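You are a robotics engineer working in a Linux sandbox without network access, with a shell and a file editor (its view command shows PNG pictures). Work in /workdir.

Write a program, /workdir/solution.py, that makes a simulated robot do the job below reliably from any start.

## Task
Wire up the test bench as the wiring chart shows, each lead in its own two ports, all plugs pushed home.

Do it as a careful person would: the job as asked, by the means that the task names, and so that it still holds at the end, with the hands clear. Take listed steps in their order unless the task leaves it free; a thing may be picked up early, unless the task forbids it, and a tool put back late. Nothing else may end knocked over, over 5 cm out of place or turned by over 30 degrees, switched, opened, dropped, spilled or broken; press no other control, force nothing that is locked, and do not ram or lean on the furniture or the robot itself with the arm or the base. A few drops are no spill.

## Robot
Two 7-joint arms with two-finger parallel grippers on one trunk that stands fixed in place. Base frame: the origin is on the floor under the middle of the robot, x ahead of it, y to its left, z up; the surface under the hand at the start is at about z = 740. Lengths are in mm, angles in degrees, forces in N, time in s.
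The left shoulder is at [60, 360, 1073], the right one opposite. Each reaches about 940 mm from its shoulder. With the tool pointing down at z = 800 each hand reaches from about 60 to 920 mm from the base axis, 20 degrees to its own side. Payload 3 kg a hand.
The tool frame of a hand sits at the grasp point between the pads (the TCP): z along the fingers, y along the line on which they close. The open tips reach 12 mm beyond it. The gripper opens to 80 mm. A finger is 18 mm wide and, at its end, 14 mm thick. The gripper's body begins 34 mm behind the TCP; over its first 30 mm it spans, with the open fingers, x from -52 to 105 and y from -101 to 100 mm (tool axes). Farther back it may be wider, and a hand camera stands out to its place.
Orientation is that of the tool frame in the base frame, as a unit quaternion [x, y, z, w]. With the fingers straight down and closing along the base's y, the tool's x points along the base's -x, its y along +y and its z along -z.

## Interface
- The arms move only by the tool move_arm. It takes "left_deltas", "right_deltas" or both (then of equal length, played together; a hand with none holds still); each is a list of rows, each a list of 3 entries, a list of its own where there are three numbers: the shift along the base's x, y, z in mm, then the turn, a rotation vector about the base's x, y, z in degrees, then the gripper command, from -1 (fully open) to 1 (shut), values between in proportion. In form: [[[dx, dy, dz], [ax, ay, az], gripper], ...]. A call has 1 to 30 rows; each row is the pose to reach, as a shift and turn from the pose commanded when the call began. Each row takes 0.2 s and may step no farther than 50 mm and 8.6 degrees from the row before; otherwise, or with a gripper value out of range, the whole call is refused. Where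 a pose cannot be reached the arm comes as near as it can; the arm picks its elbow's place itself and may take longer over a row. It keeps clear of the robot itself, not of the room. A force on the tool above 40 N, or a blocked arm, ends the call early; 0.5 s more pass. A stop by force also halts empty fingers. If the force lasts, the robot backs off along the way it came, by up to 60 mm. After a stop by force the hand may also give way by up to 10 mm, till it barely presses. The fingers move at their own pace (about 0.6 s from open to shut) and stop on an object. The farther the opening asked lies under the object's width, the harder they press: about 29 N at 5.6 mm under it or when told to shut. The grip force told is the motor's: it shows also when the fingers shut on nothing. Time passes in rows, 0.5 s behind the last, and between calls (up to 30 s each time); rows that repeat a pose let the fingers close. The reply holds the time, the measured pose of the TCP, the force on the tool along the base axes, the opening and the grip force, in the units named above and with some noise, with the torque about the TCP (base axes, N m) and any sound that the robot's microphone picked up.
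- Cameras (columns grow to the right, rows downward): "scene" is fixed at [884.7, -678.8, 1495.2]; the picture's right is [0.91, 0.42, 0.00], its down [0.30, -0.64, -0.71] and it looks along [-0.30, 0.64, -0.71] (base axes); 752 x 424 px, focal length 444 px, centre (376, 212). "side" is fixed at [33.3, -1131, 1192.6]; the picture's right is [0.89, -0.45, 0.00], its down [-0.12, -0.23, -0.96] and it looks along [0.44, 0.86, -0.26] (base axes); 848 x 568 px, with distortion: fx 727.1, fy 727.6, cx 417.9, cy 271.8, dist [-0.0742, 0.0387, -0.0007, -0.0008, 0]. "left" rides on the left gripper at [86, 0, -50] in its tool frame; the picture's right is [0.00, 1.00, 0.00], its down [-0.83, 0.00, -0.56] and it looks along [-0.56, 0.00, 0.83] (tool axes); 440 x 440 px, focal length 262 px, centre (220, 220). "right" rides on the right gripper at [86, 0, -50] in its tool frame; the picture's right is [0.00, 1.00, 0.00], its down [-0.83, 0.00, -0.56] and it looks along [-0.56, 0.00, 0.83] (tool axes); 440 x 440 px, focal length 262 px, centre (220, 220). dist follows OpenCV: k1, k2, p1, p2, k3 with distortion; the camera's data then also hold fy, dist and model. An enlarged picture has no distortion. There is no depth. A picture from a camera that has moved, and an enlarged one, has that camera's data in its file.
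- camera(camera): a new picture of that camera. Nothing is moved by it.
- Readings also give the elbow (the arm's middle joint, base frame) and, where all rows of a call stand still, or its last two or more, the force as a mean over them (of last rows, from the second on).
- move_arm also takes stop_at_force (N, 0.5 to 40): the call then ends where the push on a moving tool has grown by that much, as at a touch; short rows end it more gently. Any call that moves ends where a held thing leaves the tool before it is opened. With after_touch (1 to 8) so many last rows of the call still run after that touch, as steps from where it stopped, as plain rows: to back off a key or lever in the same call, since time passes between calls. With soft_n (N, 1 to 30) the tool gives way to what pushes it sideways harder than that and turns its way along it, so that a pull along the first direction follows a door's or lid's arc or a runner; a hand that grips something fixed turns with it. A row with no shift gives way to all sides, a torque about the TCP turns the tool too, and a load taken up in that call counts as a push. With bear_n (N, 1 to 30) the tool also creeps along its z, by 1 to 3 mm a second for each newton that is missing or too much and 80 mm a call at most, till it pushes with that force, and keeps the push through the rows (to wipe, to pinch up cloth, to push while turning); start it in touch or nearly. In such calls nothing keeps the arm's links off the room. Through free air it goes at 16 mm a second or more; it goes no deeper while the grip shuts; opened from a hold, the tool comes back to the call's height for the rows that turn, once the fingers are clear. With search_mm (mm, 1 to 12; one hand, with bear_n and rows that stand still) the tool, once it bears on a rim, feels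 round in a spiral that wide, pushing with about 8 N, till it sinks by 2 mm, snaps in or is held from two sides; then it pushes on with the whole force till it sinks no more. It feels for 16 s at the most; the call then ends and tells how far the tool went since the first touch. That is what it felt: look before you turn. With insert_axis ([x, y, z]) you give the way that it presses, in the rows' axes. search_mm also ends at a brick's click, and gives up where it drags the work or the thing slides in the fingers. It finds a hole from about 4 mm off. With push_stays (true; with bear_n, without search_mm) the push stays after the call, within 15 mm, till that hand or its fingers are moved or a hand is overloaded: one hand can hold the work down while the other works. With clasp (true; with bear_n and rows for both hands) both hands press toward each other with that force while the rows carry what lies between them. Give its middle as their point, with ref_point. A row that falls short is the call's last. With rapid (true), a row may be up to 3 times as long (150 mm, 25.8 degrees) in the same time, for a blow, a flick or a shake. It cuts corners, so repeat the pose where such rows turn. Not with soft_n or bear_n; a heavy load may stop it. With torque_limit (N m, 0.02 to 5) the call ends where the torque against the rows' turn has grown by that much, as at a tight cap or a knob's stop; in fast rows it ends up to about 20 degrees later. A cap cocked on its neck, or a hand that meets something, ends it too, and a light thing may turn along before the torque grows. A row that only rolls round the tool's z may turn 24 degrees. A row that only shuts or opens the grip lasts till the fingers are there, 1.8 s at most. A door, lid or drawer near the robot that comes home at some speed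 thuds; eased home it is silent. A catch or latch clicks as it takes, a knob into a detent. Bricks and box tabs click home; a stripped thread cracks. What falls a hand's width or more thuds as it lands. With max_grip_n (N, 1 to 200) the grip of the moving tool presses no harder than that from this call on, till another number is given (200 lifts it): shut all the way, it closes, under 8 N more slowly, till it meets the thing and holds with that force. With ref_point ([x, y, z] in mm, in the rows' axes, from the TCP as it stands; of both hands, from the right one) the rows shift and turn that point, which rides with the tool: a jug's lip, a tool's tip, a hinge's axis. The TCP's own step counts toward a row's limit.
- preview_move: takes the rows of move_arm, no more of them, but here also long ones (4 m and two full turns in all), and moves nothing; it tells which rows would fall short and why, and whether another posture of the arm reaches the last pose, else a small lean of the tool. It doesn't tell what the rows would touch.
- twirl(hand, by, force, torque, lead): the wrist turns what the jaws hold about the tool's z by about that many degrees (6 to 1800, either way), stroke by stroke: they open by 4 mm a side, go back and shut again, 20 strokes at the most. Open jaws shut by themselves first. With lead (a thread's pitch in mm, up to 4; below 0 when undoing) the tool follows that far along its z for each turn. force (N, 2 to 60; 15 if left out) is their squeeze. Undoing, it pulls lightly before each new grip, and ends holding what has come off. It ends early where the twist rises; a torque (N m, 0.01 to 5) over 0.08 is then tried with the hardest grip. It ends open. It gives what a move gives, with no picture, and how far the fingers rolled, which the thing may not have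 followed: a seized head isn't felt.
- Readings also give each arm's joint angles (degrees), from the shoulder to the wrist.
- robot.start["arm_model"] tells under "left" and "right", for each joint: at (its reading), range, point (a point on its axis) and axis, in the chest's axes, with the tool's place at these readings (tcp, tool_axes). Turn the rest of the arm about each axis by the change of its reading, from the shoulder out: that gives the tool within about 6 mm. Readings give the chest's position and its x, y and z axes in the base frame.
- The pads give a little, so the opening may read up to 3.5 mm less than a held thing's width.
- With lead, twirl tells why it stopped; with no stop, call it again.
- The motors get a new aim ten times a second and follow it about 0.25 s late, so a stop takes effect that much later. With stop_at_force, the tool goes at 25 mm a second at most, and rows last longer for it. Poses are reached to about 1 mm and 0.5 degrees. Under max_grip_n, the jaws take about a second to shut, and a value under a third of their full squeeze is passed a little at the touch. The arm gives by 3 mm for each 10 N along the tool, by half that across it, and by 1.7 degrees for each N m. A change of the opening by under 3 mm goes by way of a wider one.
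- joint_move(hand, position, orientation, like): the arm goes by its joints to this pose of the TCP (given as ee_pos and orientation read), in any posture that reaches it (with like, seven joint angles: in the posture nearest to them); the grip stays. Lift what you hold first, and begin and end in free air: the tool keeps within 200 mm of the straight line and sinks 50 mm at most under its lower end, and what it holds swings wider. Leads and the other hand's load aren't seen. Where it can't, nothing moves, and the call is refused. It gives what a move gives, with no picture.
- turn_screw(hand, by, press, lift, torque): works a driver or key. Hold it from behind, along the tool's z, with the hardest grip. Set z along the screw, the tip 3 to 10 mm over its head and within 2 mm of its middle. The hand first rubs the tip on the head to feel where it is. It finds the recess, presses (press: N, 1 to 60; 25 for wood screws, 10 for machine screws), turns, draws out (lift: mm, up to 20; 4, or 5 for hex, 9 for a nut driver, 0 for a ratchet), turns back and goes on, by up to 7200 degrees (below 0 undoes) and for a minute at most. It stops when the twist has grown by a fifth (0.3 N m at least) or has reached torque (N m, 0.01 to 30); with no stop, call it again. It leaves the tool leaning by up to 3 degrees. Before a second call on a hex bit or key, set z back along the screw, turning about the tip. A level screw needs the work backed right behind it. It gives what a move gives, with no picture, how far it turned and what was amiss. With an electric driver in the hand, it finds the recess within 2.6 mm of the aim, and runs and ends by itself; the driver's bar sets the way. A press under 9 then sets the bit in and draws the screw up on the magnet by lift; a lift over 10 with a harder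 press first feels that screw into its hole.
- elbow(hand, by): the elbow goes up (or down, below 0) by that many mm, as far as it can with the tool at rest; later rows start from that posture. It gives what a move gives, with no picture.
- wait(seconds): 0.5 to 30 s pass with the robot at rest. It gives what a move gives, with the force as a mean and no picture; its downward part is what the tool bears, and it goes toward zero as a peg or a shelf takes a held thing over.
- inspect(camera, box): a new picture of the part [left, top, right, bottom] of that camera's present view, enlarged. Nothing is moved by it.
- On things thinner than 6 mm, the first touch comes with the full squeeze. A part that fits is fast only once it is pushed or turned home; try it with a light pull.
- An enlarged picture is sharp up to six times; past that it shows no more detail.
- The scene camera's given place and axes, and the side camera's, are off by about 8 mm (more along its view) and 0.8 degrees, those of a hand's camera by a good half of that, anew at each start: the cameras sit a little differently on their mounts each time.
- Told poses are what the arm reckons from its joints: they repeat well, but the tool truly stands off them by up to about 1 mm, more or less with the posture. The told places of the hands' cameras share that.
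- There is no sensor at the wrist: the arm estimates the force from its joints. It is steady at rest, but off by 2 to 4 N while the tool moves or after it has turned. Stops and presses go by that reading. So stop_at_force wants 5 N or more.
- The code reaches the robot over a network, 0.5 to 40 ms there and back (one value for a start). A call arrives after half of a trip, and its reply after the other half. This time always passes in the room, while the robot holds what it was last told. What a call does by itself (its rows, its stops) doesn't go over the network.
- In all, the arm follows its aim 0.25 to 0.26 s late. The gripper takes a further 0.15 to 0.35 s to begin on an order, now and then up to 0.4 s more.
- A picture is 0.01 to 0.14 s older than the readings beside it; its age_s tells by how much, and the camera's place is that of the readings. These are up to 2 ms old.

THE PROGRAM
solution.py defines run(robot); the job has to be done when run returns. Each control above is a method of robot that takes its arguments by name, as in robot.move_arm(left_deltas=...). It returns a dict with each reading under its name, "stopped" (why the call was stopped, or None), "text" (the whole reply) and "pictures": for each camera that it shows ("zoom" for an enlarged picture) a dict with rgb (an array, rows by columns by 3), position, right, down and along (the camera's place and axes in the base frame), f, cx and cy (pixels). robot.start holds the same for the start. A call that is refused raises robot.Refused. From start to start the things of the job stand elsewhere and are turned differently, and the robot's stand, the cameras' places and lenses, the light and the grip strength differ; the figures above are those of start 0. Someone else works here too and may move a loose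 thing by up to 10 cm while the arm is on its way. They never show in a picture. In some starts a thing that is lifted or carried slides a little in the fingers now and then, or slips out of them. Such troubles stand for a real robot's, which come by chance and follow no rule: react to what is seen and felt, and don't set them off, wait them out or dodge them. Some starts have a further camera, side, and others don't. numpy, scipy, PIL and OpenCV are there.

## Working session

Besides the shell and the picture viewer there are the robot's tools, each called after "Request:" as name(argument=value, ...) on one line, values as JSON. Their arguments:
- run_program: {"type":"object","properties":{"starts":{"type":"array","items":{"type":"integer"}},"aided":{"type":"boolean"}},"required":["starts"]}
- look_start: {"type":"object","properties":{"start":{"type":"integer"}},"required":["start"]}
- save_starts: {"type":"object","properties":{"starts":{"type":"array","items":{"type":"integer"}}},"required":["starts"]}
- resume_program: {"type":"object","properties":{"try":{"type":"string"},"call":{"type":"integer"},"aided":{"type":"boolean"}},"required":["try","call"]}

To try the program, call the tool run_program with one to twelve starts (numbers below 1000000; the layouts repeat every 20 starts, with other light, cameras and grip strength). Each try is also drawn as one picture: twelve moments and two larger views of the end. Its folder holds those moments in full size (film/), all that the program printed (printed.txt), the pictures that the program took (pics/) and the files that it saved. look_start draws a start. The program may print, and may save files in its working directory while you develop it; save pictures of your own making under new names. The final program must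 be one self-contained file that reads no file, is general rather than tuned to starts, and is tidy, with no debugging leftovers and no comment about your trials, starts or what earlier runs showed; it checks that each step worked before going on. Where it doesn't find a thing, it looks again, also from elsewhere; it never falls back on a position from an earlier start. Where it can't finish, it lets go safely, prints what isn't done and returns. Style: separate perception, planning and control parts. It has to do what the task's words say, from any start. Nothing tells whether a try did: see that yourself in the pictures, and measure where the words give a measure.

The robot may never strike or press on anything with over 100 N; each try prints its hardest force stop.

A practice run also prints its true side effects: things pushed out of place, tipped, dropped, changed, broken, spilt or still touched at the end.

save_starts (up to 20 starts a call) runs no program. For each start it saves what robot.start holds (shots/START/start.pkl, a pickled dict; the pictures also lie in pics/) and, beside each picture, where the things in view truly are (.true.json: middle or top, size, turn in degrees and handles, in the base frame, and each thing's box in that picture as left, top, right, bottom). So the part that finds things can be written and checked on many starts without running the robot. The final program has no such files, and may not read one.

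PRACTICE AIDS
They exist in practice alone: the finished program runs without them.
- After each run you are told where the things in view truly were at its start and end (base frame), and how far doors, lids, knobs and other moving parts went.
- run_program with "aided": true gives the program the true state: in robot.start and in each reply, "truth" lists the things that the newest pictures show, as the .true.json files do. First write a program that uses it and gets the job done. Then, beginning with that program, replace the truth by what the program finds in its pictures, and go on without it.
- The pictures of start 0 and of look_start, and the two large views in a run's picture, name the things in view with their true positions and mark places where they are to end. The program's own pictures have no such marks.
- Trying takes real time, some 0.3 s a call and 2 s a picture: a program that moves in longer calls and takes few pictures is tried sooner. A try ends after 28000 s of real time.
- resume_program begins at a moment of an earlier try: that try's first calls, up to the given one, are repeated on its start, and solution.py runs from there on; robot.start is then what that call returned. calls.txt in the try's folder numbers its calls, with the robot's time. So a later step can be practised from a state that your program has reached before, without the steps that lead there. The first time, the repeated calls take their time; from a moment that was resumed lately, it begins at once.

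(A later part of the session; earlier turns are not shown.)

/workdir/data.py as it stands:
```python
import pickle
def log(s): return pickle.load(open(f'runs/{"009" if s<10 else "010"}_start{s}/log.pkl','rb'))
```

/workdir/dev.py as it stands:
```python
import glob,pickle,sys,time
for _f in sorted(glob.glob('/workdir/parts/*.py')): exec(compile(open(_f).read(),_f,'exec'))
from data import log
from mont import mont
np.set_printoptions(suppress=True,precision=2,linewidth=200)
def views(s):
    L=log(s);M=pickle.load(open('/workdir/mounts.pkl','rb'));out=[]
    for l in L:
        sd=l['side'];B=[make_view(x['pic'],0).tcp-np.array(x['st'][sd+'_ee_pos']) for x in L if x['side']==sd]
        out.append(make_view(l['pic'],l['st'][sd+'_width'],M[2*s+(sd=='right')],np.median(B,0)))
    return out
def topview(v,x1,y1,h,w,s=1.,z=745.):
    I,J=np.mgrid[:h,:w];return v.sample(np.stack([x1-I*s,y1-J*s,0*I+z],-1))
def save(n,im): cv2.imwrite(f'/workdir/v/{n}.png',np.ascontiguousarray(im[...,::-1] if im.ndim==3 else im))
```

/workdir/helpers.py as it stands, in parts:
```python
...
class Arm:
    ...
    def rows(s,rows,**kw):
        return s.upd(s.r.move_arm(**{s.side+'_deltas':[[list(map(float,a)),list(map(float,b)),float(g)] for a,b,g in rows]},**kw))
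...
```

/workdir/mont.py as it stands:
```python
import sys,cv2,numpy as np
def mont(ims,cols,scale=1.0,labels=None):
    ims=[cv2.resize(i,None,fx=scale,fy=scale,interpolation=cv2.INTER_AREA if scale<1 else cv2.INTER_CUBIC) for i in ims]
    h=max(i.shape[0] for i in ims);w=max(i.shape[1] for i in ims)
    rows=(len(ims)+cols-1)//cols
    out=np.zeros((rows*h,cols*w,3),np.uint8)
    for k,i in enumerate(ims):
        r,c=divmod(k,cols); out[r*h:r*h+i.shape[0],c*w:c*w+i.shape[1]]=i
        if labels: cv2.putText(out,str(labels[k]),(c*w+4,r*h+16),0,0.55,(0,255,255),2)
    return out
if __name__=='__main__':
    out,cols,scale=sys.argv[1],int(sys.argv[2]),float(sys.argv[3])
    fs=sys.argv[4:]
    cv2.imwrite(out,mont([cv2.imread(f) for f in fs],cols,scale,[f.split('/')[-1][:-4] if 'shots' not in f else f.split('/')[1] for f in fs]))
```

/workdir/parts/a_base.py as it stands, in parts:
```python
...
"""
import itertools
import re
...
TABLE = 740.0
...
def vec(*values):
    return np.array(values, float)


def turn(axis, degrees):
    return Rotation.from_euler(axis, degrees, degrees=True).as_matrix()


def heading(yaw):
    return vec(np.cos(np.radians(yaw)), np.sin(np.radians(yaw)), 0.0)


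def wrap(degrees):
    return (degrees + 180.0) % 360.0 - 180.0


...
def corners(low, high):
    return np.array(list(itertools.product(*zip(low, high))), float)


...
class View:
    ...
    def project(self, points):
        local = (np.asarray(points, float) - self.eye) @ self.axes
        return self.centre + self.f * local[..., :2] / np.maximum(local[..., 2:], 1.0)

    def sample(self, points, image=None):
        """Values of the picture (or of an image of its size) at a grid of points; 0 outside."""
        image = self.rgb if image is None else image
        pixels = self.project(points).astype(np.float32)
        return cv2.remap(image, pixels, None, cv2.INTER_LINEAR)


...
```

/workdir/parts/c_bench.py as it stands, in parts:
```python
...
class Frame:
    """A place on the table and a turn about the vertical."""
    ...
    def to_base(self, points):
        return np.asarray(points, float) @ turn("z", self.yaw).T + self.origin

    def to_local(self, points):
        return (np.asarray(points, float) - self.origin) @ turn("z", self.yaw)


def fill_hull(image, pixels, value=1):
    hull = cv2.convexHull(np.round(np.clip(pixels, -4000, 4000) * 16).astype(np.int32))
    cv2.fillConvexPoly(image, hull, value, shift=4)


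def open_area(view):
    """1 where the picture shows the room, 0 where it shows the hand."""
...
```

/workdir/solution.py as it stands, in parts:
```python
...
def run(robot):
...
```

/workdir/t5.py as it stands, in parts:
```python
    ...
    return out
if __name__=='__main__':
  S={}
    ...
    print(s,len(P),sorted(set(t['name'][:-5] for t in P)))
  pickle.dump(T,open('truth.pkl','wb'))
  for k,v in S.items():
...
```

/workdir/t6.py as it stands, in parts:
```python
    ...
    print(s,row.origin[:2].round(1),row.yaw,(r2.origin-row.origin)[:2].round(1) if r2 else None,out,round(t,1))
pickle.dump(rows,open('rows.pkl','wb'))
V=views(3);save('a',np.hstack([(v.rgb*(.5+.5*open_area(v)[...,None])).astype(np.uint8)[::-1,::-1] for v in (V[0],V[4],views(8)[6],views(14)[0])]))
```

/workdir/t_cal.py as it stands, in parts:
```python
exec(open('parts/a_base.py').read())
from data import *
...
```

View /workdir/v/a.png

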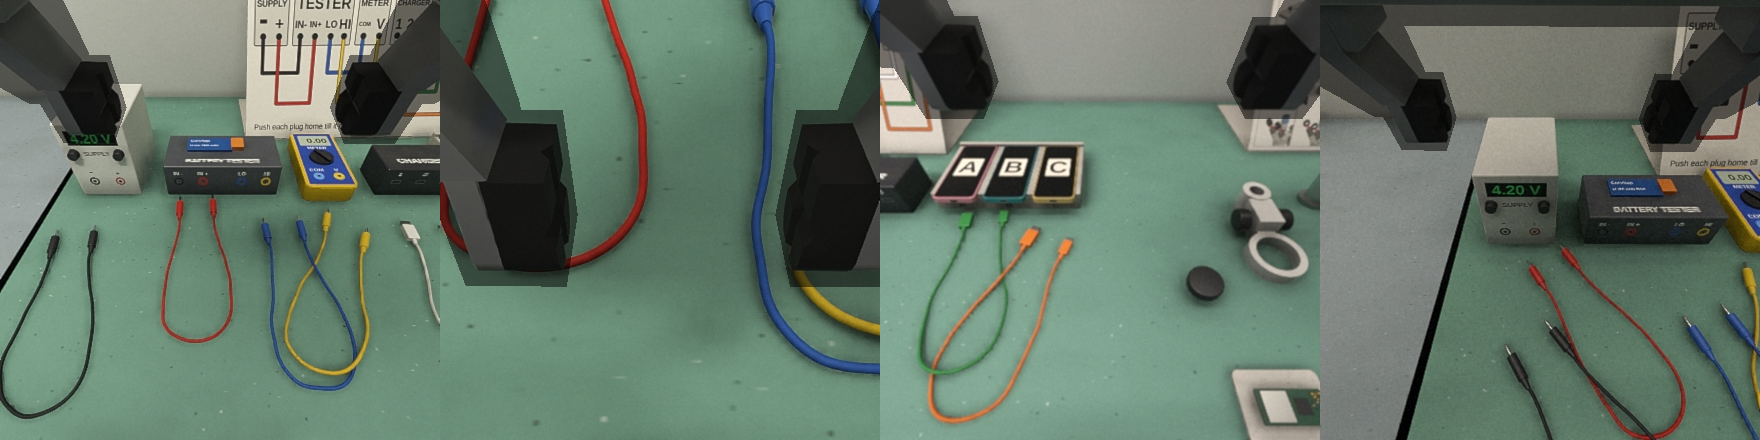

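```bash
cd /workdir; cat > parts/d_plugs.py <<'E'

# ----------------------------------------------------------------------------------------------
# Perception: leads and plugs
# ----------------------------------------------------------------------------------------------

@dataclass
class Shape:
    """A plug: its body, the metal ahead of it, the relief behind it, and the opening it is held at."""
    length: float
    width: float
    height: float
    metal: float
    relief: float
    held: float
    round: bool = False


SHAPES = {"banana": Shape(26.0, 11.0, 11.0, 13.0, 9.5, 9.7, True),
          "usb-a": Shape(26.0, 16.0, 8.0, 9.0, 8.0, 15.0),
          "usb-c": Shape(22.0, 12.4, 6.6, 6.3, 8.0, 11.2)}
CABLE = 3.6

# How a lead differs from the mat: log red/green, log blue/green and log green.
TINTS = {"black": (0.25, 0.12, -0.88), "red": (1.33, 0.0, -0.76), "blue": (-0.17, 0.64, -0.34),
         "yellow": (0.43, -1.0, 0.26), "white": (0.28, 0.08, 0.44), "green": (-0.42, -0.48, -0.1),
         "orange": (0.9, -0.62, -0.14)}
COLOURS = list(TINTS)
KINDS = {colour: ("banana",) if colour in COLOURS[:4] else ("usb-a", "usb-c") for colour in COLOURS}


@dataclass
class Plug:
    """A plug on the table: the middle of its body and the way it points."""
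    colour: str
    kind: str
    centre: np.ndarray
    yaw: float
    score: float = 0.0

    @property
    def shape(self):
        return SHAPES[self.kind]

    def outline(self):
        """Points along the plug, from its tip to the end of its relief."""
        half = self.shape.length / 2
        return self.centre + np.linspace(half + self.shape.metal, -half - self.shape.relief, 9)[:, None] * heading(self.yaw)


class TopMap:
    """A picture laid flat on a level, with how much of each lead's colour every cell has."""

    def __init__(self, view, low, high, step, level, hidden=()):
        self.view, self.low, self.step, self.level = view, vec(*low[:2]), step, level
        x, y = np.meshgrid(np.arange(low[0], high[0], step), np.arange(low[1], high[1], step), indexing="ij")
        self.points = np.stack([x, y, 0 * x + level], -1)
        area = open_area(view)
        for solid in hidden:
            fill_hull(area, view.project(solid), 0)
        self.valid = view.sample(self.points, area) > 0.99
        self.rgb = view.sample(self.points)
        ratio = np.log((self.rgb + 8.0) / (self._background() + 8.0))
        weights = vec(1.0, 1.0, 0.55)
        seen = np.stack([ratio[..., 0] - ratio[..., 1], ratio[..., 2] - ratio[..., 1], ratio[..., 1]], -1) * weights
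        tints = np.array(list(TINTS.values())) * weights
        amount = np.clip(seen @ tints.T / (tints ** 2).sum(1), 0, 1.45)
        misfit = amount ** 2 * (tints ** 2).sum(1) - 2 * amount * (seen @ tints.T)
        best = misfit.argmin(-1)
        self.share = {colour: (np.minimum(amount[..., k], 1) * (best == k) * self.valid).astype(np.float32)
                      for k, colour in enumerate(COLOURS)}

    def _background(self):
        stride = max(1, int(round(2.0 / self.step)))
        nearest = ndimage.distance_transform_edt(~self.valid[::stride, ::stride], return_indices=True)[1]
        small = self.rgb[::stride, ::stride][tuple(nearest)]
        if self.valid.any():
            small[~self.valid[::stride, ::stride]] = np.median(self.rgb[self.valid], axis=0)
        small = cv2.GaussianBlur(cv2.medianBlur(np.ascontiguousarray(small), 31), (0, 0), 2)
        return cv2.resize(small, self.rgb.shape[1::-1], interpolation=cv2.INTER_LINEAR).astype(np.float32)

    def cell(self, points):
        """(column, row) where the camera sees these points on the map."""
        ray = np.asarray(points, float) - self.view.eye
        flat = self.view.eye[:2] + ray[..., :2] * (self.level - self.view.eye[2]) / ray[..., 2:]
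        return ((flat - self.low) / self.step)[..., ::-1]

    def lead_points(self):
        """The cells that show any lead."""
        return self.points[sum(self.share.values()) > 0.55]


def plug_filter(shape, yaw, step):
    """Answers 1 to a plug's body with a cable behind it and nothing beside or ahead of it."""
    reach = int(36 / step)
    x, y = np.mgrid[-reach:reach + 1, -reach:reach + 1] * step
    ahead, side = heading(yaw), heading(yaw + 90)
    along, across = x * ahead[0] + y * ahead[1], np.abs(x * side[0] + y * side[1])
    half, wide = shape.length / 2, shape.width / 2
    zones = [(0.45, (np.abs(along) < half - 1) & (across < wide - 3)),
             (0.45, (np.abs(along) < half - 1) & (across >= wide - 3) & (across < wide - 0.5)),
             (0.10, (along < -half) & (along > -half - 16) & (across < 2)),
             (-0.4, (np.abs(along) < half) & (across > wide + 1.5) & (across < wide + 5)),
             (-0.3, (along > half + 5) & (along < half + 18) & (across < wide)),
             (-0.3, (along < -half - 5) & (along > -half - 18) & (across > 4.5) & (across < wide + 2))]
    return sum(weight * zone / zone.sum() for weight, zone in zones).astype(np.float32)


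def plug_solids(kind):
    """Corner points of a plug's body, relief and first length of cable (plug frame)."""
    shape = SHAPES[kind]
    angles = np.radians(np.arange(0, 360, 22.5))

    def ring(x, diameter):
        return np.c_[0 * angles + x, diameter / 2 * np.cos(angles), diameter / 2 * np.sin(angles)]
    half = vec(shape.length, shape.width, shape.height) / 2
    body = np.r_[ring(half[0], shape.width), ring(-half[0], shape.width)] if shape.round else corners(-half, half)
    end = -half[0] - shape.relief
    return [body, np.r_[ring(-half[0], min(8.0, shape.height - 1)), ring(end, 5.0)],
            np.r_[ring(end, CABLE), ring(end - 4, CABLE)]]


def fit_outline(top, plug, reach, turns):
    """Shifts and turns a plug until its silhouette covers its colour; scores the overlap."""
    share, pad = top.share[plug.colour], int((42 + reach) / top.step)
    known = (share - 0.5) * top.valid
    middle = top.cell(plug.centre)
    anchor = np.round(middle).astype(int)
    patch = cv2.getRectSubPix(np.pad(known.astype(np.float32), pad), (2 * pad + 1,) * 2,
                              tuple(float(a) for a in anchor + pad))
    size = int(42 / top.step)
    results = []
    for yaw in plug.yaw + np.asarray(turns, float):
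        mask = np.zeros((2 * size + 1,) * 2, np.uint8)
        for solid in plug_solids(plug.kind):
            fill_hull(mask, top.cell(Frame(plug.centre, yaw).to_base(solid)) - anchor + size)
        gain = cv2.matchTemplate(patch, mask.astype(np.float32), cv2.TM_CCORR)
        gain = cv2.GaussianBlur(gain, (0, 0), 0.7 / top.step)
        results.append((gain.max(), yaw, np.array(np.unravel_index(gain.argmax(), gain.shape)) - (pad - size), mask))
    _, yaw, offset, mask = max(results, key=lambda result: result[0])
    row, column = offset + pad - size
    inside = patch[row:row + len(mask), column:column + len(mask)] + 0.5
    rim = cv2.dilate(mask, np.ones((int(7 / top.step) | 1,) * 2, np.uint8)) - mask
    rim = rim * (inside != 0.5)
    score = inside[mask > 0].mean() - (inside * rim).sum() / max(rim.sum(), 1)
    scale = (plug.centre[2] - top.view.eye[2]) / (top.level - top.view.eye[2])
    return Plug(plug.colour, plug.kind, plug.centre + np.r_[offset * top.step * scale, 0], wrap(yaw), float(score))


def find_plugs(top, colour):
    """The loose plugs of one colour that a map shows, best first."""
    shrink = max(1, int(round(1.0 / top.step)))
    share, step = top.share[colour][::shrink, ::shrink], top.step * shrink
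    solid = cv2.GaussianBlur(share, (0, 0), 3.0 / step)
    peaks = np.argwhere((solid == ndimage.maximum_filter(solid, int(15 / step))) & (solid > 0.45))
    peaks = sorted(peaks, key=lambda peak: -solid[tuple(peak)])[:14]
    yaws = np.arange(0, 360, 10)
    pad = int(50 / step)
    padded = np.pad(share, pad)
    found = []
    for kind in KINDS[colour]:
        filters = [plug_filter(SHAPES[kind], yaw, step) for yaw in yaws]
        for row, column in peaks:
            patch = padded[row:row + 2 * pad + 1, column:column + 2 * pad + 1]
            answer = np.array([cv2.matchTemplate(patch, kernel, cv2.TM_CCORR) for kernel in filters])
            k, *place = np.unravel_index(answer.argmax(), answer.shape)
            if answer.max() > 0.42:
                spot = top.low + (vec(row, column) + place - (answer.shape[1] - 1) / 2) * step
                rough = Plug(colour, kind, np.r_[spot, TABLE + SHAPES[kind].height / 2], yaws[k])
                plug = fit_outline(top, rough, 5, np.arange(-10, 11, 2))
                plug.score = (plug.score + float(answer.max())) / 2
                found.append(plug)
    plugs = []
    for plug in sorted(found, key=lambda plug: -plug.score):
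        if plug.score > 0.45 and all(np.linalg.norm(plug.centre - other.centre) > 10.5 + 8 * abs(
                (plug.centre - other.centre) @ heading(other.yaw)) / max(np.linalg.norm(plug.centre - other.centre), 1e-6)
                for other in plugs):
            plugs.append(plug)
    return plugs

E
cat > t7.py <<'E'
from dev import *
T=pickle.load(open('truth.pkl','rb'));rows=pickle.load(open('rows.pkl','rb'))
def solids(row): return [Frame(row+(0,d.row_y,0),0).to_base(corners(np.array(a)-2,np.array(b)+2)) for d in DEVICES for a,b in d.solids]
def draw(top,plugs):
    im=top.rgb.copy();im[~top.valid]//=2
    for p in plugs:
        o=top.cell(p.outline());cv2.arrowedLine(im,tuple(o[-1].round().astype(int)),tuple(o[0].round().astype(int)),(255,0,255),1)
    im=np.ascontiguousarray(im[::-1,::-1])
    for p in plugs:
        u=np.array(im.shape[1::-1])-top.cell(p.centre);cv2.putText(im,p.colour[:3]+p.kind[-1].upper()+'%d'%(p.score*100),tuple((u+(6,0)).astype(int)),0,.35,(0,0,0),1)
    return im
if __name__=='__main__':
  E=[];ims=[];tt=time.time()
  for s in range(20):
    V=views(s);r=rows[s];msg=[]
    for k in (0,1,6,7):
        y=V[k].eye[1];top=TopMap(V[k],(r[0]-270,y-230),(r[0],y+230),1.,745,solids(r))
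        P=[p for c in COLOURS for p in find_plugs(top,c)]
        if s in (1,8,14): ims.append(draw(top,P))
        for t in T[s]:
            c=np.array(t['centre'],float);u=top.cell(c).round().astype(int)
            if (u<25).any() or u[0]>435 or u[1]>=top.valid.shape[0] or not top.valid[u[1]-22:u[1]+10,u[0]-10:u[0]+10].all(): continue
            kind={11:'banana',16:'usb-a',12:'usb-c'}[int(t['size'][0])];sh=SHAPES[kind];c=c+heading(t['yaw']+90)*(sh.relief-sh.metal)/2
            m=[p for p in P if p.colour==t['name'][:-5] and np.linalg.norm((p.centre-c)[:2])<12]
            if not m: msg.append(f'MISS {k} {t["name"]}');continue
            p=m[0];E.append([k,*(p.centre-c)[:2],wrap(p.yaw-t['yaw']-90),p.score])
            if p.kind!=kind or abs(E[-1][3])>12: msg.append(f'BAD {k} {t["name"]} {kind} {p.kind} {E[-1][3]:.0f}')
        for p in P:
            if p.colour in COLOURS[:5] and not any(t['name'][:-5]==p.colour and np.linalg.norm(p.centre[:2]-t['centre'][:2])<14 for t in T[s]): msg.append(f'FP {k} {p.colour} {p.score:.2f}')
        msg.append(''.join(p.colour[0]+p.kind[-1].upper()+'%d '%(p.score*100) for p in P if p.colour in COLOURS[5:]) if k>5 else '')
    print(s,[m for m in msg if m])
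  E=np.array(E);print(E.mean(0),E.std(0),np.percentile(E[:,4],[0,2,10,50]),time.time()-tt)
  save('a',mont(ims,4,1))
E
python3 t7.py
```

```text
0 ['FP 0 black 0.77', 'FP 0 black 0.74', 'FP 0 black 0.61', 'FP 0 black 0.61', 'FP 0 black 0.61', 'FP 0 black 0.60', 'FP 0 black 0.60', 'gA69 gC64 oA64 oC64 ', 'gC63 gC61 oC65 ']
1 ['FP 0 black 0.75', 'FP 0 black 0.72', 'FP 0 black 0.62', 'FP 0 black 0.61', 'FP 0 black 0.60', 'FP 0 black 0.59', 'FP 0 black 0.59', 'BAD 6 white plug usb-a usb-c 4', 'gA73 gC69 oC73 oA71 ', 'BAD 7 white plug usb-a usb-c 6', 'gA70 gC66 ']
2 ['FP 0 black 0.73', 'FP 0 black 0.72', 'FP 0 black 0.59', 'FP 0 black 0.58', 'BAD 1 white plug usb-a usb-c -1', 'gA69 gC68 oA67 oC67 ', 'BAD 7 white plug usb-a usb-c 1', 'gC64 gA62 oA69 ']
3 ['BAD 1 white plug usb-a usb-c 1', 'FP 6 black 0.50', 'FP 6 white 0.61', 'FP 6 white 0.61', 'FP 6 white 0.60', 'FP 6 white 0.56', 'FP 6 white 0.55', 'FP 6 white 0.54', 'gC72 oC71 ', 'BAD 7 white plug usb-a usb-c 5', 'gA69 gC66 oC72 oA69 ']
4 ['FP 0 black 0.51', 'FP 0 black 0.48', 'FP 0 black 0.47', 'FP 0 black 0.46', 'FP 0 black 0.45', 'BAD 1 white plug usb-a usb-c 0', 'FP 6 black 0.52', 'FP 6 black 0.46', 'FP 6 white 0.63', 'FP 6 white 0.51', 'FP 6 white 0.50', 'FP 6 white 0.49', 'gA69 gC63 oC65 oA63 ', 'BAD 7 white plug usb-a usb-c 2', 'gA66 gC63 oC65 oC65 ']
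5 ['MISS 0 black plug', 'MISS 0 black plug', 'FP 0 black 0.73', 'FP 0 black 0.72', 'FP 0 black 0.61', 'FP 0 black 0.60', 'FP 0 black 0.60', 'FP 0 black 0.60', 'FP 0 black 0.59', 'BAD 1 white plug usb-a usb-c -3', 'gA68 gC62 oC67 oC66 ', 'gA65 gC62 ']
6 ['FP 0 black 0.71', 'FP 0 black 0.71', 'FP 0 black 0.59', 'FP 0 black 0.58', 'FP 0 black 0.58', 'FP 0 black 0.58', 'BAD 1 white plug usb-a usb-c -1', 'FP 6 black 0.47', 'gC70 gC61 oA76 oC72 ', 'BAD 7 white plug usb-a usb-c -1', 'gC65 gC62 oC78 oA77 ']
7 ['FP 0 black 0.71', 'FP 0 black 0.69', 'FP 0 black 0.59', 'FP 0 black 0.59', 'FP 0 black 0.59', 'FP 0 black 0.58', 'FP 6 black 0.52', 'FP 6 black 0.48', 'FP 6 white 0.59', 'FP 6 white 0.54', 'FP 6 white 0.50', 'gA72 gC68 oC73 oC52 ', 'gC68 gA67 oA72 ']
8 ['FP 0 black 0.47', 'BAD 1 white plug usb-a usb-c 0', 'FP 6 black 0.46', 'FP 6 white 0.59', 'FP 6 white 0.57', 'FP 6 white 0.54', 'FP 6 white 0.54', 'gA70 gC58 oA71 oC69 ', 'BAD 7 white plug usb-a usb-c 2', 'gA65 gC54 oC72 oC68 ']
9 ['FP 0 black 0.75', 'FP 0 black 0.74', 'FP 0 black 0.61', 'FP 0 black 0.60', 'FP 0 black 0.60', 'BAD 6 white plug usb-a usb-c 3', 'gA63 gC56 oC67 oA65 ', 'BAD 7 white plug usb-a usb-c 1', 'gC67 gA63 ']
10 ['FP 0 black 0.70', 'FP 0 black 0.67', 'FP 0 black 0.58', 'FP 0 black 0.57', 'FP 0 black 0.54', 'FP 0 black 0.54', 'BAD 1 white plug usb-a usb-c -4', 'FP 6 black 0.49', 'FP 6 black 0.46', 'FP 6 white 0.57', 'FP 6 white 0.54', 'FP 6 white 0.53', 'gA71 gC69 oA75 oC71 ', 'BAD 7 white plug usb-a usb-c 2', 'gC65 gA65 oC74 oC74 ']
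11 ['FP 0 black 0.73', 'FP 0 black 0.71', 'FP 0 black 0.60', 'FP 0 black 0.59', 'FP 0 black 0.59', 'FP 0 black 0.59', 'gA71 gC64 oC68 oC66 ', 'gA65 gC60 oC71 ']
12 ['FP 0 black 0.71', 'FP 0 black 0.68', 'FP 0 black 0.57', 'FP 0 black 0.57', 'BAD 1 white plug usb-a usb-c -3', 'FP 6 black 0.50', 'FP 6 white 0.66', 'gA71 gC66 oC69 oA66 ', 'BAD 7 white plug usb-a usb-c -1', 'gC61 gA59 oC70 oA69 ']
13 ['FP 0 black 0.72', 'FP 0 black 0.67', 'FP 0 black 0.57', 'FP 0 black 0.56', 'FP 0 black 0.56', 'BAD 1 white plug usb-a usb-c -5', 'FP 6 black 0.47', 'gA61 gC59 oC67 oA64 ', 'BAD 7 white plug usb-a usb-c -1', 'gC53 gA48 oA68 ']
14 ['FP 0 black 0.75', 'FP 0 black 0.73', 'FP 0 black 0.61', 'FP 0 black 0.61', 'BAD 1 white plug usb-a usb-c 2', 'gA62 gC59 oA75 oC71 ', 'BAD 7 white plug usb-a usb-c 0', 'gC67 gA62 oC74 oA73 ']
15 ['FP 0 black 0.74', 'FP 0 black 0.73', 'FP 0 black 0.61', 'FP 0 black 0.61', 'FP 0 black 0.60', 'FP 0 black 0.60', 'FP 0 black 0.60', 'BAD 1 white plug usb-a usb-c 2', 'gC68 gC62 oC72 oC67 ', 'BAD 7 white plug usb-a usb-c 0', 'gA65 gC64 oC71 ']
16 ['FP 0 black 0.74', 'FP 0 black 0.71', 'FP 0 black 0.61', 'FP 0 black 0.61', 'FP 0 black 0.60', 'FP 0 black 0.60', 'FP 0 black 0.60', 'BAD 6 white plug usb-a usb-c 1', 'gA60 gC53 oC72 oC66 ', 'BAD 7 white plug usb-a usb-c -1', 'gC62 gA61 ']
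17 ['BAD 0 blue plug banana banana 172', 'FP 0 black 0.75', 'FP 0 black 0.72', 'FP 0 black 0.60', 'FP 0 black 0.59', 'FP 0 black 0.59', 'FP 0 black 0.59', 'BAD 1 white plug usb-a usb-c -1', 'FP 6 black 0.50', 'gA69 gC67 oC71 oC69 ', 'BAD 7 white plug usb-a usb-c 5', 'gC67 gC67 oC71 oC66 ']
18 ['FP 0 black 0.76', 'FP 0 black 0.73', 'FP 0 black 0.60', 'FP 0 black 0.60', 'gA66 gC63 oA69 oC66 ', 'gA59 gC58 oC71 oC68 ']
19 ['FP 0 black 0.75', 'FP 0 black 0.70', 'FP 0 black 0.60', 'FP 0 black 0.59', 'BAD 1 white plug usb-a usb-c 0', 'FP 6 black 0.50', 'gC62 oA71 oC70 ', 'BAD 7 white plug usb-a usb-c 4', 'gA63 gC58 oA74 oC66 ']
[ 2.17 -2.25 -0.19  0.59  0.78] [2.8  1.81 1.26 9.7  0.05] [0.6  0.66 0.7  0.78] 319.1076407432556
```

View /workdir/v/a.png

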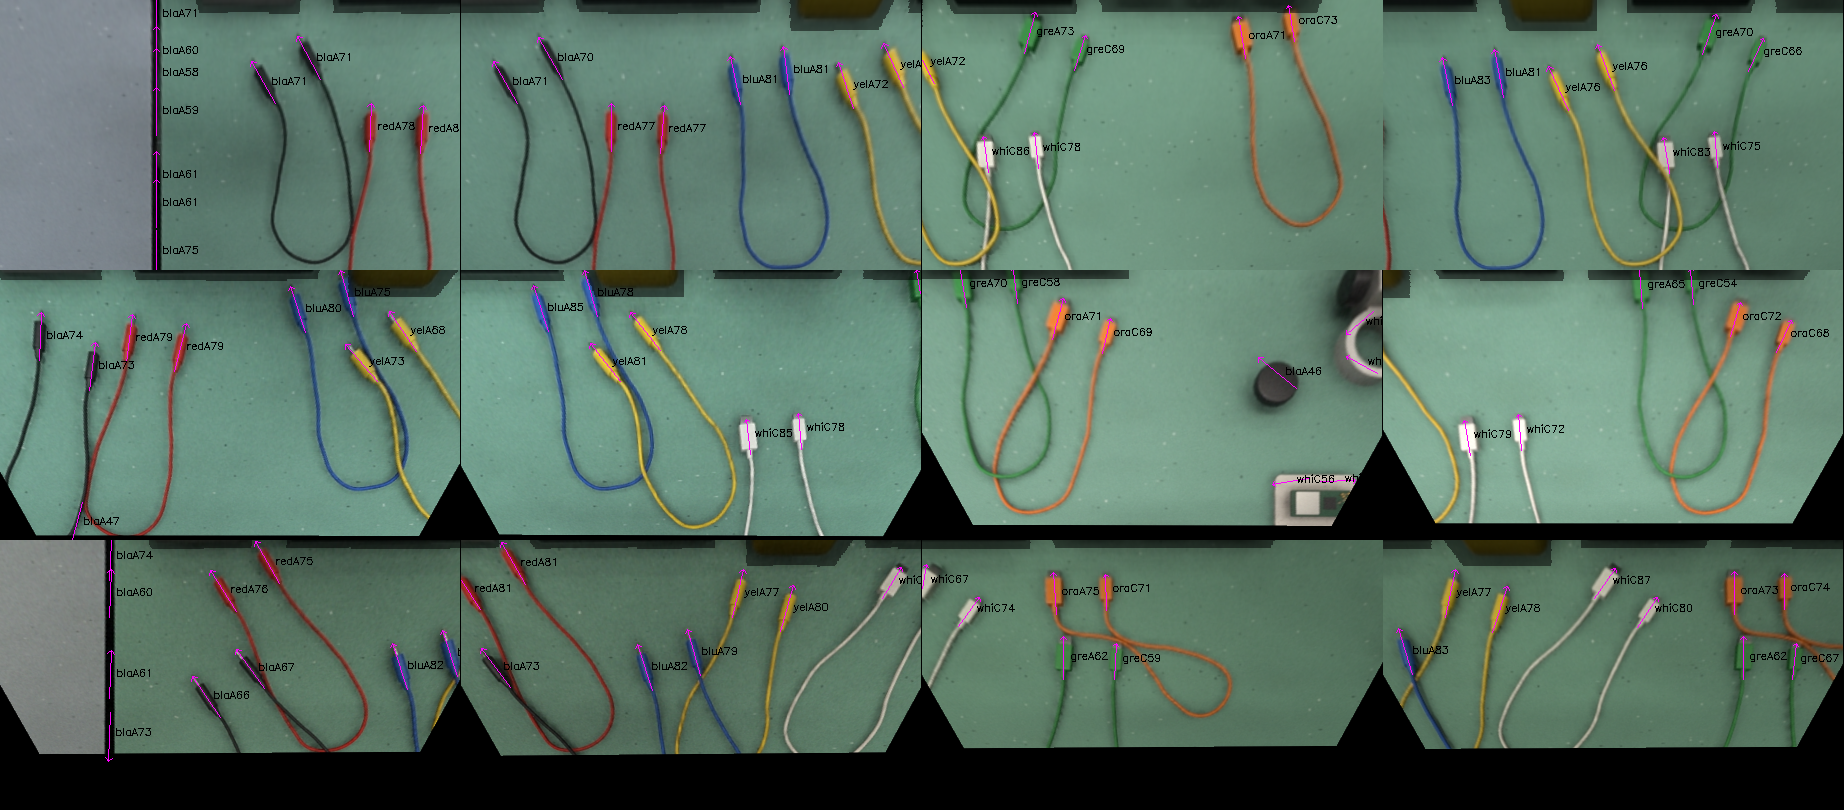

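```bash
cd /workdir; python3 - <<'E'
import re
s=open('parts/d_plugs.py').read()
a=s.index('def plug_filter');
s=s[:a]+'''@functools.lru_cache(None)
def plug_filter(kind, yaw):
    """On a 1 mm map, answers 1 to a body with a cable behind it and nothing beside or ahead of it."""
    x, y = np.mgrid[-34:35, -34:35]
    ahead, side = heading(yaw), heading(yaw + 90)
    along, across = x * ahead[0] + y * ahead[1], np.abs(x * side[0] + y * side[1])
    half, wide = SHAPES[kind].length / 2, SHAPES[kind].width / 2
    zones = [(0.4, (np.abs(along) < half - 1) & (across < wide - 3)),
             (0.4, (np.abs(along) < half - 1) & (across >= wide - 3) & (across < wide - 0.5)),
             (0.2, (along < -half - 2) & (along > -half - 18) & (across < 2)),
             (-0.4, (np.abs(along) < half) & (across > wide + 1.5) & (across < wide + 5)),
             (-0.3, (along > half + 5) & (along < half + 18) & (across < wide)),
             (-0.3, (along < -half - 5) & (along > -half - 18) & (across > 4.5) & (across < wide + 2))]
    return sum(weight * zone / zone.sum() for weight, zone in zones).astype(np.float32)


def plug_solids(kind):
    """Corner points of a plug's body, relief and first length of cable (plug frame)."""
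    shape = SHAPES[kind]
    angles = np.radians(np.arange(0, 360, 22.5))

    def ring(x, diameter):
        return np.c_[0 * angles + x, diameter / 2 * np.cos(angles), diameter / 2 * np.sin(angles)]
    half = vec(shape.length, shape.width, shape.height) / 2
    body = np.r_[ring(half[0], shape.width), ring(-half[0], shape.width)] if shape.round else corners(-half, half)
    end = -half[0] - shape.relief
    return [body, np.r_[ring(-half[0], min(8.0, shape.height - 1)), ring(end, 5.0)],
            np.r_[ring(end, CABLE), ring(end - 4, CABLE)]]


def cut_out(image, cell, reach):
    """The square of an image round a (column, row) cell, 0 beyond the image."""
    shift = np.float32([[1, 0, reach - cell[0]], [0, 1, reach - cell[1]]])
    return cv2.warpAffine(image.astype(np.float32), shift, (2 * reach + 1,) * 2, flags=cv2.INTER_NEAREST)


def fit_outline(top, plug, reach, turns):
    """Shifts and turns a plug until its silhouette covers its colour, and scores the overlap."""
    size, slack = int(40 / top.step), int(reach / top.step)
    anchor = np.round(top.cell(plug.centre)).astype(int)
    share, valid = (cut_out(image, anchor, size + slack) for image in (top.share[plug.colour], top.valid))
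    results = []
    for yaw in plug.yaw + np.asarray(turns, float):
        mask = np.zeros((2 * size + 1,) * 2, np.uint8)
        for solid in plug_solids(plug.kind):
            fill_hull(mask, top.cell(Frame(plug.centre, yaw).to_base(solid)) - anchor + size)
        gain = cv2.matchTemplate((share - 0.45) * valid, mask.astype(np.float32), cv2.TM_CCORR)
        gain = cv2.GaussianBlur(gain, (0, 0), 0.7 / top.step)
        results.append((gain.max(), yaw, np.unravel_index(gain.argmax(), gain.shape), mask))
    gain, yaw, (row, column), mask = max(results, key=lambda result: result[0])
    share, valid = (image[row:row + len(mask), column:column + len(mask)] for image in (share, valid))
    near, far = (cv2.dilate(mask, np.ones((int(gap / top.step) | 1,) * 2, np.uint8)) for gap in (3, 11))
    rim = (far - near) * valid
    score = (share * mask).sum() / max((valid * mask).sum(), 0.8 * mask.sum()) - (share * rim).sum() / max(rim.sum(), 1)
    scale = (plug.centre[2] - top.view.eye[2]) / (top.level - top.view.eye[2])
    offset = (vec(row, column) - slack) * top.step * scale
    return Plug(plug.colour, plug.kind, plug.centre + np.r_[offset, 0], wrap(yaw), float(score),
                float(gain) * top.step ** 2)


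def thick_spots(share):
    """Cells of a 1 mm map where a colour is as thick as a plug and not much longer."""
    solid = cv2.GaussianBlur(share, (0, 0), 3.0)
    labels = ndimage.label(solid > 0.58 * max(solid.max(), 0.7))[0]
    for k, (rows, columns) in enumerate(ndimage.find_objects(labels)):
        if np.hypot(rows.stop - rows.start, columns.stop - columns.start) > 80:
            solid[ndimage.binary_dilation(labels == k + 1, iterations=3)] = 0
    peaks = np.argwhere((solid == ndimage.maximum_filter(solid, 15)) & (solid > 0.45))
    return sorted(peaks, key=lambda peak: -solid[tuple(peak)])[:8]


def find_plugs(top, colour, kinds):
    """The loose plugs of one colour that a map shows, best first, one for each of kinds at most."""
    shrink = int(round(1.0 / top.step))
    share = top.share[colour][::shrink, ::shrink]
    yaws = range(0, 360, 15)
    spots = []
    for row, column in thick_spots(share):
        patch, fits = cut_out(share, (column, row), 44), {}
        for kind in set(kinds):
            answer = np.array([cv2.matchTemplate(patch, plug_filter(kind, yaw), cv2.TM_CCORR) for yaw in yaws])
            k, *place = np.unravel_index(answer.argmax(), answer.shape)
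            centre = np.r_[top.low + vec(row, column) + place - 10, TABLE + SHAPES[kind].height / 2]
            fits[kind] = fit_outline(top, Plug(colour, kind, centre, yaws[k]), 5, np.arange(-12, 13, 2))
            fits[kind].score = (fits[kind].score + float(answer.max())) / 2
        spots.append((max(fits.values(), key=lambda plug: plug.area), fits))
    kept = []
    for plug, fits in sorted(spots, key=lambda spot: -spot[0].score):
        if plug.score > 0.45 and not any(overlap(plug, other) for other, _ in kept):
            kept.append((plug, fits))
    kept = kept[:len(kinds)]
    order = max(itertools.permutations(kinds, len(kept)),
                key=lambda order: sum(fits[kind].area for kind, (_, fits) in zip(order, kept)))
    return [fits[kind] for kind, (_, fits) in zip(order, kept)]


def overlap(plug, other):
    along, across, _ = Frame(other.centre, other.yaw).to_local(plug.centre)
    return abs(along) < 24 and abs(across) < 9

'''
s=s.replace("    score: float = 0.0\n","    score: float = 0.0\n    area: float = 0.0\n").replace('("banana",) if','("banana", "banana") if')
open('parts/d_plugs.py','w').write(s)
s=open('parts/a_base.py').read().replace('import itertools','import functools\nimport itertools');open('parts/a_base.py','w').write(s)
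s=open('t7.py').read().replace('find_plugs(top,c)','find_plugs(top,c,KINDS[c])').replace("(r[0]-270,y-230),(r[0],y+230)","(r[0]-270,max(y-230,r[1]-560)),(r[0],y+230)").replace("if s in (1,8,14)","if s in (5,17)")
open('t7.py','w').write(s)
E
python3 t7.py
```

```text
0 ['gA66 gC61 oA63 oC65 ', 'gA62 gC58 oC67 ']
1 ['BAD 6 white plug usb-a usb-c 2', 'BAD 6 white plug usb-c usb-a 4', 'gA72 gC67 oC73 oA69 ', 'gA70 gC65 ']
2 ['gA67 gC69 oA69 oC64 ', 'gC64 gA60 oA65 ']
3 ['MISS 6 white plug', 'MISS 6 white plug', 'gC73 oC73 ', 'gA67 gC67 oC74 oA71 ']
4 ['MISS 6 white plug', 'MISS 6 white plug', 'gA67 gC63 oA61 oC64 ', 'gA64 gC62 oA60 oC63 ']
5 ['BAD 1 white plug usb-a usb-c -3', 'gA68 gC63 oA57 oC66 ', 'gA65 gC62 ']
6 ['MISS 6 white plug', 'gC69 gA57 oA75 oC71 ', 'gC65 gA53 oA77 oC77 ']
7 ['gA74 gC67 oA72 oC49 ', 'gA69 gC68 oC75 ']
8 ['MISS 6 white plug', 'MISS 6 white plug', 'gA67 gC55 oA70 oC66 ', 'gA63 gC51 oA70 oC66 ']
9 ['MISS 1 black plug', 'gA62 gC57 oA65 oC67 ', 'gC68 gA63 ']
10 ['MISS 6 white plug', 'MISS 6 white plug', 'gA69 gC69 oA73 oC69 ', 'gA64 gC65 oA71 oC70 ']
11 ['MISS 6 white plug', 'gA70 gC63 oA66 oC63 ', 'gA65 gC58 oC75 ']
12 ['MISS 6 white plug', 'MISS 6 white plug', 'gA71 gC65 oA68 oC69 ', 'gA60 gC59 oA69 oC67 ']
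13 ['BAD 1 white plug usb-a usb-c -5', 'MISS 6 white plug', 'gA61 gC59 oA65 oC67 ', 'gC53 gA48 oC66 ']
14 ['BAD 1 white plug usb-a usb-c 2', 'FP 1 black 0.47', 'BAD 6 white plug usb-a usb-a 22', 'gA63 gC59 oA73 oC71 ', 'gC67 gA63 oA72 oC73 ']
15 ['BAD 1 white plug usb-a usb-c 0', 'MISS 6 white plug', 'gA68 gC65 oA68 oC65 ', 'gA63 gC61 oC71 ']
16 ['gA59 gC52 oA69 oC63 ', 'gA61 gC60 ']
17 ['gA69 gC64 oA61 oC69 ', 'gA67 gC65 oA61 oC70 ']
18 ['gA66 gC63 oA67 oC64 ', 'gA60 gC58 oA65 oC68 ']
19 ['MISS 6 white plug', 'MISS 6 white plug', 'gC63 oA70 oC69 ', 'gA63 gC59 oA73 oC61 ']
[ 2.2  -2.34 -0.17  0.21  0.77] [2.81 1.78 1.25 2.29 0.06] [0.42 0.65 0.69 0.77] 280.4199273586273
```

```bash
cd /workdir; cat > t8.py <<'E'
from t7 import *
import cProfile,pstats
V=views(9);r=rows[9];k=1;y=V[k].eye[1]
def f():
    top=TopMap(V[k],(r[0]-270,y-230),(r[0],y+230),1.,745,solids(r));return top,[p for c in COLOURS for p in find_plugs(top,c,KINDS[c])]
top,P=f();cProfile.run('f()','/tmp/p');pstats.Stats('/tmp/p').sort_stats('tottime').print_stats(6)
ims=[draw(top,P)]
for s,k in((5,1),(14,1),(1,6)):
    V=views(s);r=rows[s];y=V[k].eye[1];top,P=f();ims.append(draw(top,P))
save('a',mont(ims,4,1))
# gauge data
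D=[]
for s in range(20):
    V=views(s);r=rows[s]
    for k in (0,1,4,5,7):
        for t in T[s]:
            c=np.array(t['centre'],float);kind={11:'banana',16:'usb-a',12:'usb-c'}[int(t['size'][0])];sh=SHAPES[kind];c=c+heading(t['yaw']+90)*(sh.relief-sh.metal)/2
            if c[2]>746.1 or t['name'][:-5] in('black','white') and k!=7: continue
            c[2]=740+sh.height/2;u=V[k].project(c)
            if (u<25).any() or (u>415).any() or abs(c[1]-V[k].eye[1])>150: continue
            top=TopMap(V[k],c[:2]-60,c[:2]+60,.5,745,solids(r))
            if not top.valid[75:155,100:140].all(): continue
            p=fit_outline(top,Plug(t['name'][:-5],kind,c,t['yaw']+90),8,[0]);D.append([s,k,*(c-V[k].eye),*(p.centre-c)[:2],p.score])
D=np.array(D);pickle.dump(D,open('gauge.pkl','wb'))
for k in (0,1,4,5,7): m=D[:,1]==k;print(k,m.sum(),D[m].mean(0),D[m].std(0))
print(D[(D[:,1]==4)|(D[:,1]==5)])
E
python3 t8.py | grep -v '^$' | cut -c1-170
```

```text
Wed Dec 23 05:45:57 2026    /tmp/p
         103260 function calls in 4.666 seconds
   Ordered by: internal time
   List reduced from 183 to 6 due to restriction <6>
   ncalls  tottime  percall  cumtime  percall filename:lineno(function)
      777    3.838    0.005    3.838    0.005 {matchTemplate}
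        1    0.155    0.155    0.215    0.215 /workdir/parts/d_plugs.py:54(__init__)
      830    0.066    0.000    0.082    0.000 /workdir/parts/a_base.py:34(turn)
       21    0.063    0.003    1.929    0.092 /workdir/parts/d_plugs.py:129(fit_outline)
      281    0.034    0.000    0.034    0.000 {GaussianBlur}
0 48 [   9.83    0.    212.36  -62.9  -291.51   -2.6     0.48    0.77] [ 5.29  0.   59.04 66.18  5.06  1.05  0.71  0.04]
1 84 [   9.21    1.    200.53   14.8  -290.63   -2.67   -0.41    0.76] [ 5.79  0.   60.42 79.37  4.98  1.18  0.99  0.05]
4 4 [  15.75    4.    191.99    7.17 -165.57   -4.61    0.37    0.83] [ 2.38  0.   16.93 12.41  3.72  1.55  0.82  0.01]
5 1 [  19.      5.    166.34   -5.11 -160.54   -2.49    0.5     0.85] [0. 0. 0. 0. 0. 0. 0. 0.]
7 55 [   8.95    7.    190.31   47.38 -293.39   -2.03   -0.09    0.69] [ 6.03  0.   69.31 65.83  4.28  1.73  0.74  0.07]
[[  13.      4.    187.1    -3.43 -167.26   -4.99    1.      0.82]
 [  14.      4.    205.38   25.34 -170.53   -6.98   -1.      0.81]
 [  17.      4.    209.04   11.87 -163.96   -3.49    1.      0.83]
 [  19.      4.    166.44   -5.11 -160.54   -2.99    0.5     0.85]
 [  19.      5.    166.34   -5.11 -160.54   -2.49    0.5     0.85]]
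```

View /workdir/v/a.png

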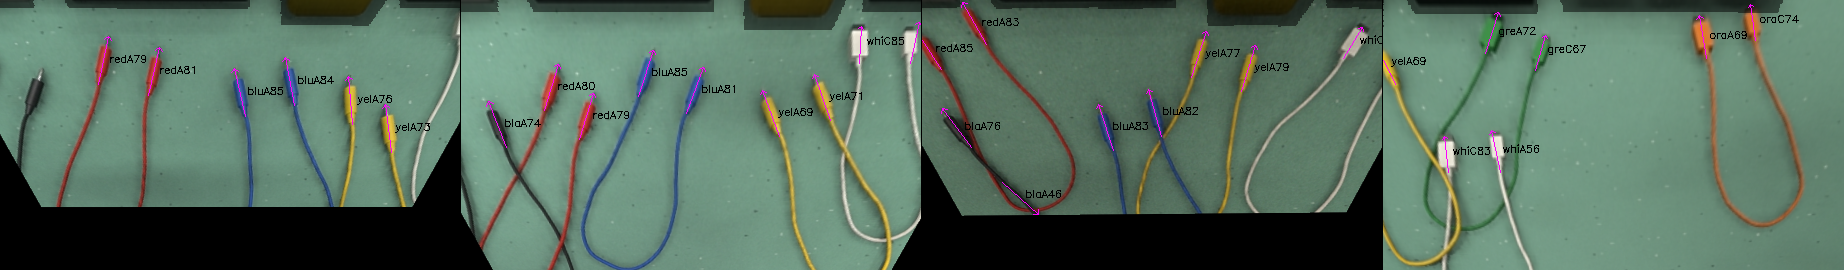

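```bash
cd /workdir; cat > t9.py <<'E'
from dev import *
rows=pickle.load(open('rows.pkl','rb'));M=pickle.load(open('mounts.pkl','rb'))
def solids(row): return [Frame(row+(0,d.row_y,0),0).to_base(corners(np.array(a)-5,np.array(b)+5)) for d in DEVICES for a,b in d.solids]
D={}
for s in range(20):
    V=views(s);r=rows[s]
    for a,b in((0,1),(0,4),(1,4),(0,5),(6,7),(6,8),(7,8),(7,9)):
        y=(V[a].eye[1]+V[b].eye[1])/2;tops=[TopMap(V[k],(r[0]-300,max(y-200,r[1]-540)),(r[0]-10,min(y+200,r[1]+350)),1.,740,solids(r)) for k in(a,b)]
        ok=np.ones_like(tops[0].valid)
        for t in tops: ok&=ndimage.binary_erosion(t.valid,iterations=4)&~ndimage.binary_dilation(ndimage.binary_opening(sum(t.share.values())>.5,iterations=1),iterations=9)
        g=[t.rgb.astype(np.float32).mean(2) for t in tops];g=[(cv2.GaussianBlur(x,(0,0),1)-cv2.GaussianBlur(x,(0,0),3))*ok for x in g]
        for i in range(10,ok.shape[0]-50,25):
            for j in range(10,ok.shape[1]-50,25):
                if ok[i:i+40,j:j+40].mean()<.7: continue
                c=cv2.matchTemplate(g[1][i-8:i+48,j-8:j+48],g[0][i:i+40,j:j+40],cv2.TM_CCOEFF_NORMED);u,v=np.unravel_index(c.argmax(),c.shape)
                if c.max()<.6 or u in(0,16) or v in(0,16): continue
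                du=u-8+.5*(c[u-1,v]-c[u+1,v])/(c[u-1,v]-2*c[u,v]+c[u+1,v]);dv=v-8+.5*(c[u,v-1]-c[u,v+1])/(c[u,v-1]-2*c[u,v]+c[u,v+1])
                P=tops[0].points[i+20,j+20];D.setdefault((s,a>5),[]).append((a,b,V[a].project(P),V[b].project(P+(du,dv,0))))
pickle.dump(D,open('plane.pkl','wb'))
E
python3 t9.py; cat > t10.py <<'E'
from dev import *
D=pickle.load(open('plane.pkl','rb'));M=pickle.load(open('mounts.pkl','rb'))
import dataclasses
def hit(v,uv,g):
    Rg=turn('y',g[2]);c=vec(0,0,4);e=v.tool.T@(v.eye-v.tcp);e=Rg@(e-c)+c+(g[0],0,g[1]);eye=v.tcp+v.tool@e;A=v.tool@Rg@v.tool.T@v.axes
    d=np.c_[(uv-v.centre)/v.f,np.ones(len(uv))]@A.T;return (eye+d*((740-eye[2])/d[:,2])[:,None])[:,:2]
VV={s:views(s) for s in range(20)}
def res(key,g):
    out=[]
    for ab in sorted(set(d[:2] for d in D[key])):
        m=[d for d in D[key] if d[:2]==ab];V=VV[key[0]];out.append((hit(V[ab[0]],np.array([d[2] for d in m]),g)-hit(V[ab[1]],np.array([d[3] for d in m]),g)).ravel())
    return np.concatenate(out)
G=[]
for key in D:
    s=least_squares(lambda g:np.r_[res(key,g),g[0]*3],np.zeros(3),loss='soft_l1',f_scale=.4);G.append(s.x);print(key,len(D[key]),s.x,np.median(abs(s.fun)).round(2),np.median(abs(res(key,np.zeros(3)))).round(2),M[2*key[0]+key[1]][[0,2,3]])
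print(np.median(G,0),np.std(G,0))
for side in(0,1):print(least_squares(lambda g:np.concatenate([res(k,g) for k in D if k[1]==side]),np.zeros(3),loss='soft_l1',f_scale=.5).x)
E
python3 t10.py
```

```text
(0, False) 46 [-0.12 -1.6  -0.15] 0.34 1.09 [ 1.58 -1.59  0.34]
(0, True) 33 [-0.04 -2.11 -0.45] 0.33 0.79 [-0.73 -1.96 -0.27]
(1, False) 11 [-0.06 -0.68 -0.48] 0.25 0.36 [ 4.79 -1.76  0.29]
(1, True) 46 [ 0.   -1.93 -0.23] 0.3 1.08 [-0.49 -0.27  0.13]
(2, False) 29 [-0.02 -2.81 -0.36] 0.28 1.69 [ 4.21 -4.81  0.1 ]
(2, True) 24 [ 0.06 -0.63  0.61] 0.27 0.43 [ 1.95 -2.98  0.12]
(3, False) 11 [-0.03 -1.81 -0.34] 0.11 0.52 [-4.38  4.21  0.39]
(3, True) 21 [-0.02 -1.74 -0.08] 0.27 0.88 [-6.35  5.27  0.45]
(4, False) 17 [-0.04 -2.64  1.85] 0.4 1.76 [ 5.49 -7.47 -0.15]
(4, True) 12 [-0.   -1.67  0.08] 1.45 1.48 [8.29 1.48 0.01]
(5, False) 10 [ 0.   -1.34 -0.52] 0.35 1.06 [-4.48 11.27 -0.27]
(5, True) 16 [ 0.01 -0.7   0.23] 0.11 0.25 [ 6.03 -1.94  0.03]
(6, False) 20 [-0.05 -2.24 -0.69] 0.41 0.99 [-1.32  5.54  0.09]
(6, True) 9 [ 0.03 -2.32 -0.27] 0.27 1.22 [-1.94  0.31  0.39]
(7, False) 18 [-0.02 -1.97 -0.28] 0.19 0.93 [-5.13 10.78 -0.44]
(7, True) 59 [-0.07 -1.89 -0.24] 0.15 0.95 [ 2.43 -3.06 -0.17]
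(8, False) 12 [-0.06 -2.08 -0.4 ] 0.13 1.06 [ 4.61 -6.1   0.02]
(8, True) 3 [-0.02 -1.76 -0.12] 0.36 1.19 [-7.02 15.34  0.42]
(9, False) 19 [-0.01 -1.25 -0.01] 0.51 0.91 [-3.65  4.05  0.29]
(9, True) 34 [ 0.   -1.9  -0.26] 0.16 1.13 [-2.93 -0.45  0.08]
(10, False) 38 [-1.05 -3.1  -0.43] 0.6 1.76 [-10.01   6.33   0.12]
(10, True) 8 [-0.03 -2.25 -0.61] 0.24 1.65 [-4.98  0.52  0.2 ]
(11, False) 5 [-0.05 -2.1   0.19] 0.29 1.53 [-4.21  5.24  0.01]
(11, True) 21 [ 0.01 -0.92  0.39] 0.4 0.52 [ 3.12 -5.22 -0.28]
(12, False) 9 [-0.04 -2.97 -0.83] 0.39 0.98 [ 2.06 -4.63 -0.05]
(12, True) 8 [ 0.01 -2.86 -0.49] 0.18 1.05 [6.39 1.11 0.26]
(13, True) 7 [ 0.   -1.46 -0.44] 0.08 0.48 [-5.95  9.89  0.19]
(14, False) 1 [-0.   -7.31  5.08] 0.0 1.14 [ 2.38 -4.96  0.38]
(14, True) 20 [ 0.   -1.6  -0.28] 0.21 0.8 [-1.66  3.55  0.27]
(15, False) 8 [ 0.   -2.15 -0.36] 0.19 0.83 [2.81 4.08 0.38]
(15, True) 7 [ 0.01 -0.66  0.55] 0.43 0.77 [ 2.67 -6.58  0.2 ]
(16, False) 23 [-0.02 -2.24 -0.48] 0.2 0.58 [ 2.07  1.18 -0.23]
(16, True) 44 [ 0.12 -1.38 -0.11] 0.67 1.11 [-0.99 -2.26 -0.01]
(17, False) 28 [-0.06 -1.11 -0.31] 0.3 0.8 [1.27 1.66 0.14]
(17, True) 46 [ 0.07 -1.76 -0.26] 0.26 0.99 [ 6.83 -0.87  0.58]
(18, False) 27 [-0.49 -2.24 -0.43] 0.19 1.3 [-3.46  1.91  0.17]
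(18, True) 24 [ 0.01 -1.52  0.12] 0.19 0.85 [ 4.31 -5.35  0.43]
(19, False) 20 [ 0.01 -1.94 -0.02] 0.12 1.14 [-4.98  3.69  0.08]
(19, True) 26 [-0.03 -2.04 -0.23] 0.46 1.03 [-3.53  7.44  0.4 ]
[-0.02 -1.9  -0.26] [0.18 1.06 0.94]
[-1.37 -2.09 -0.14]
[ 0.14 -1.73 -0.16]
```

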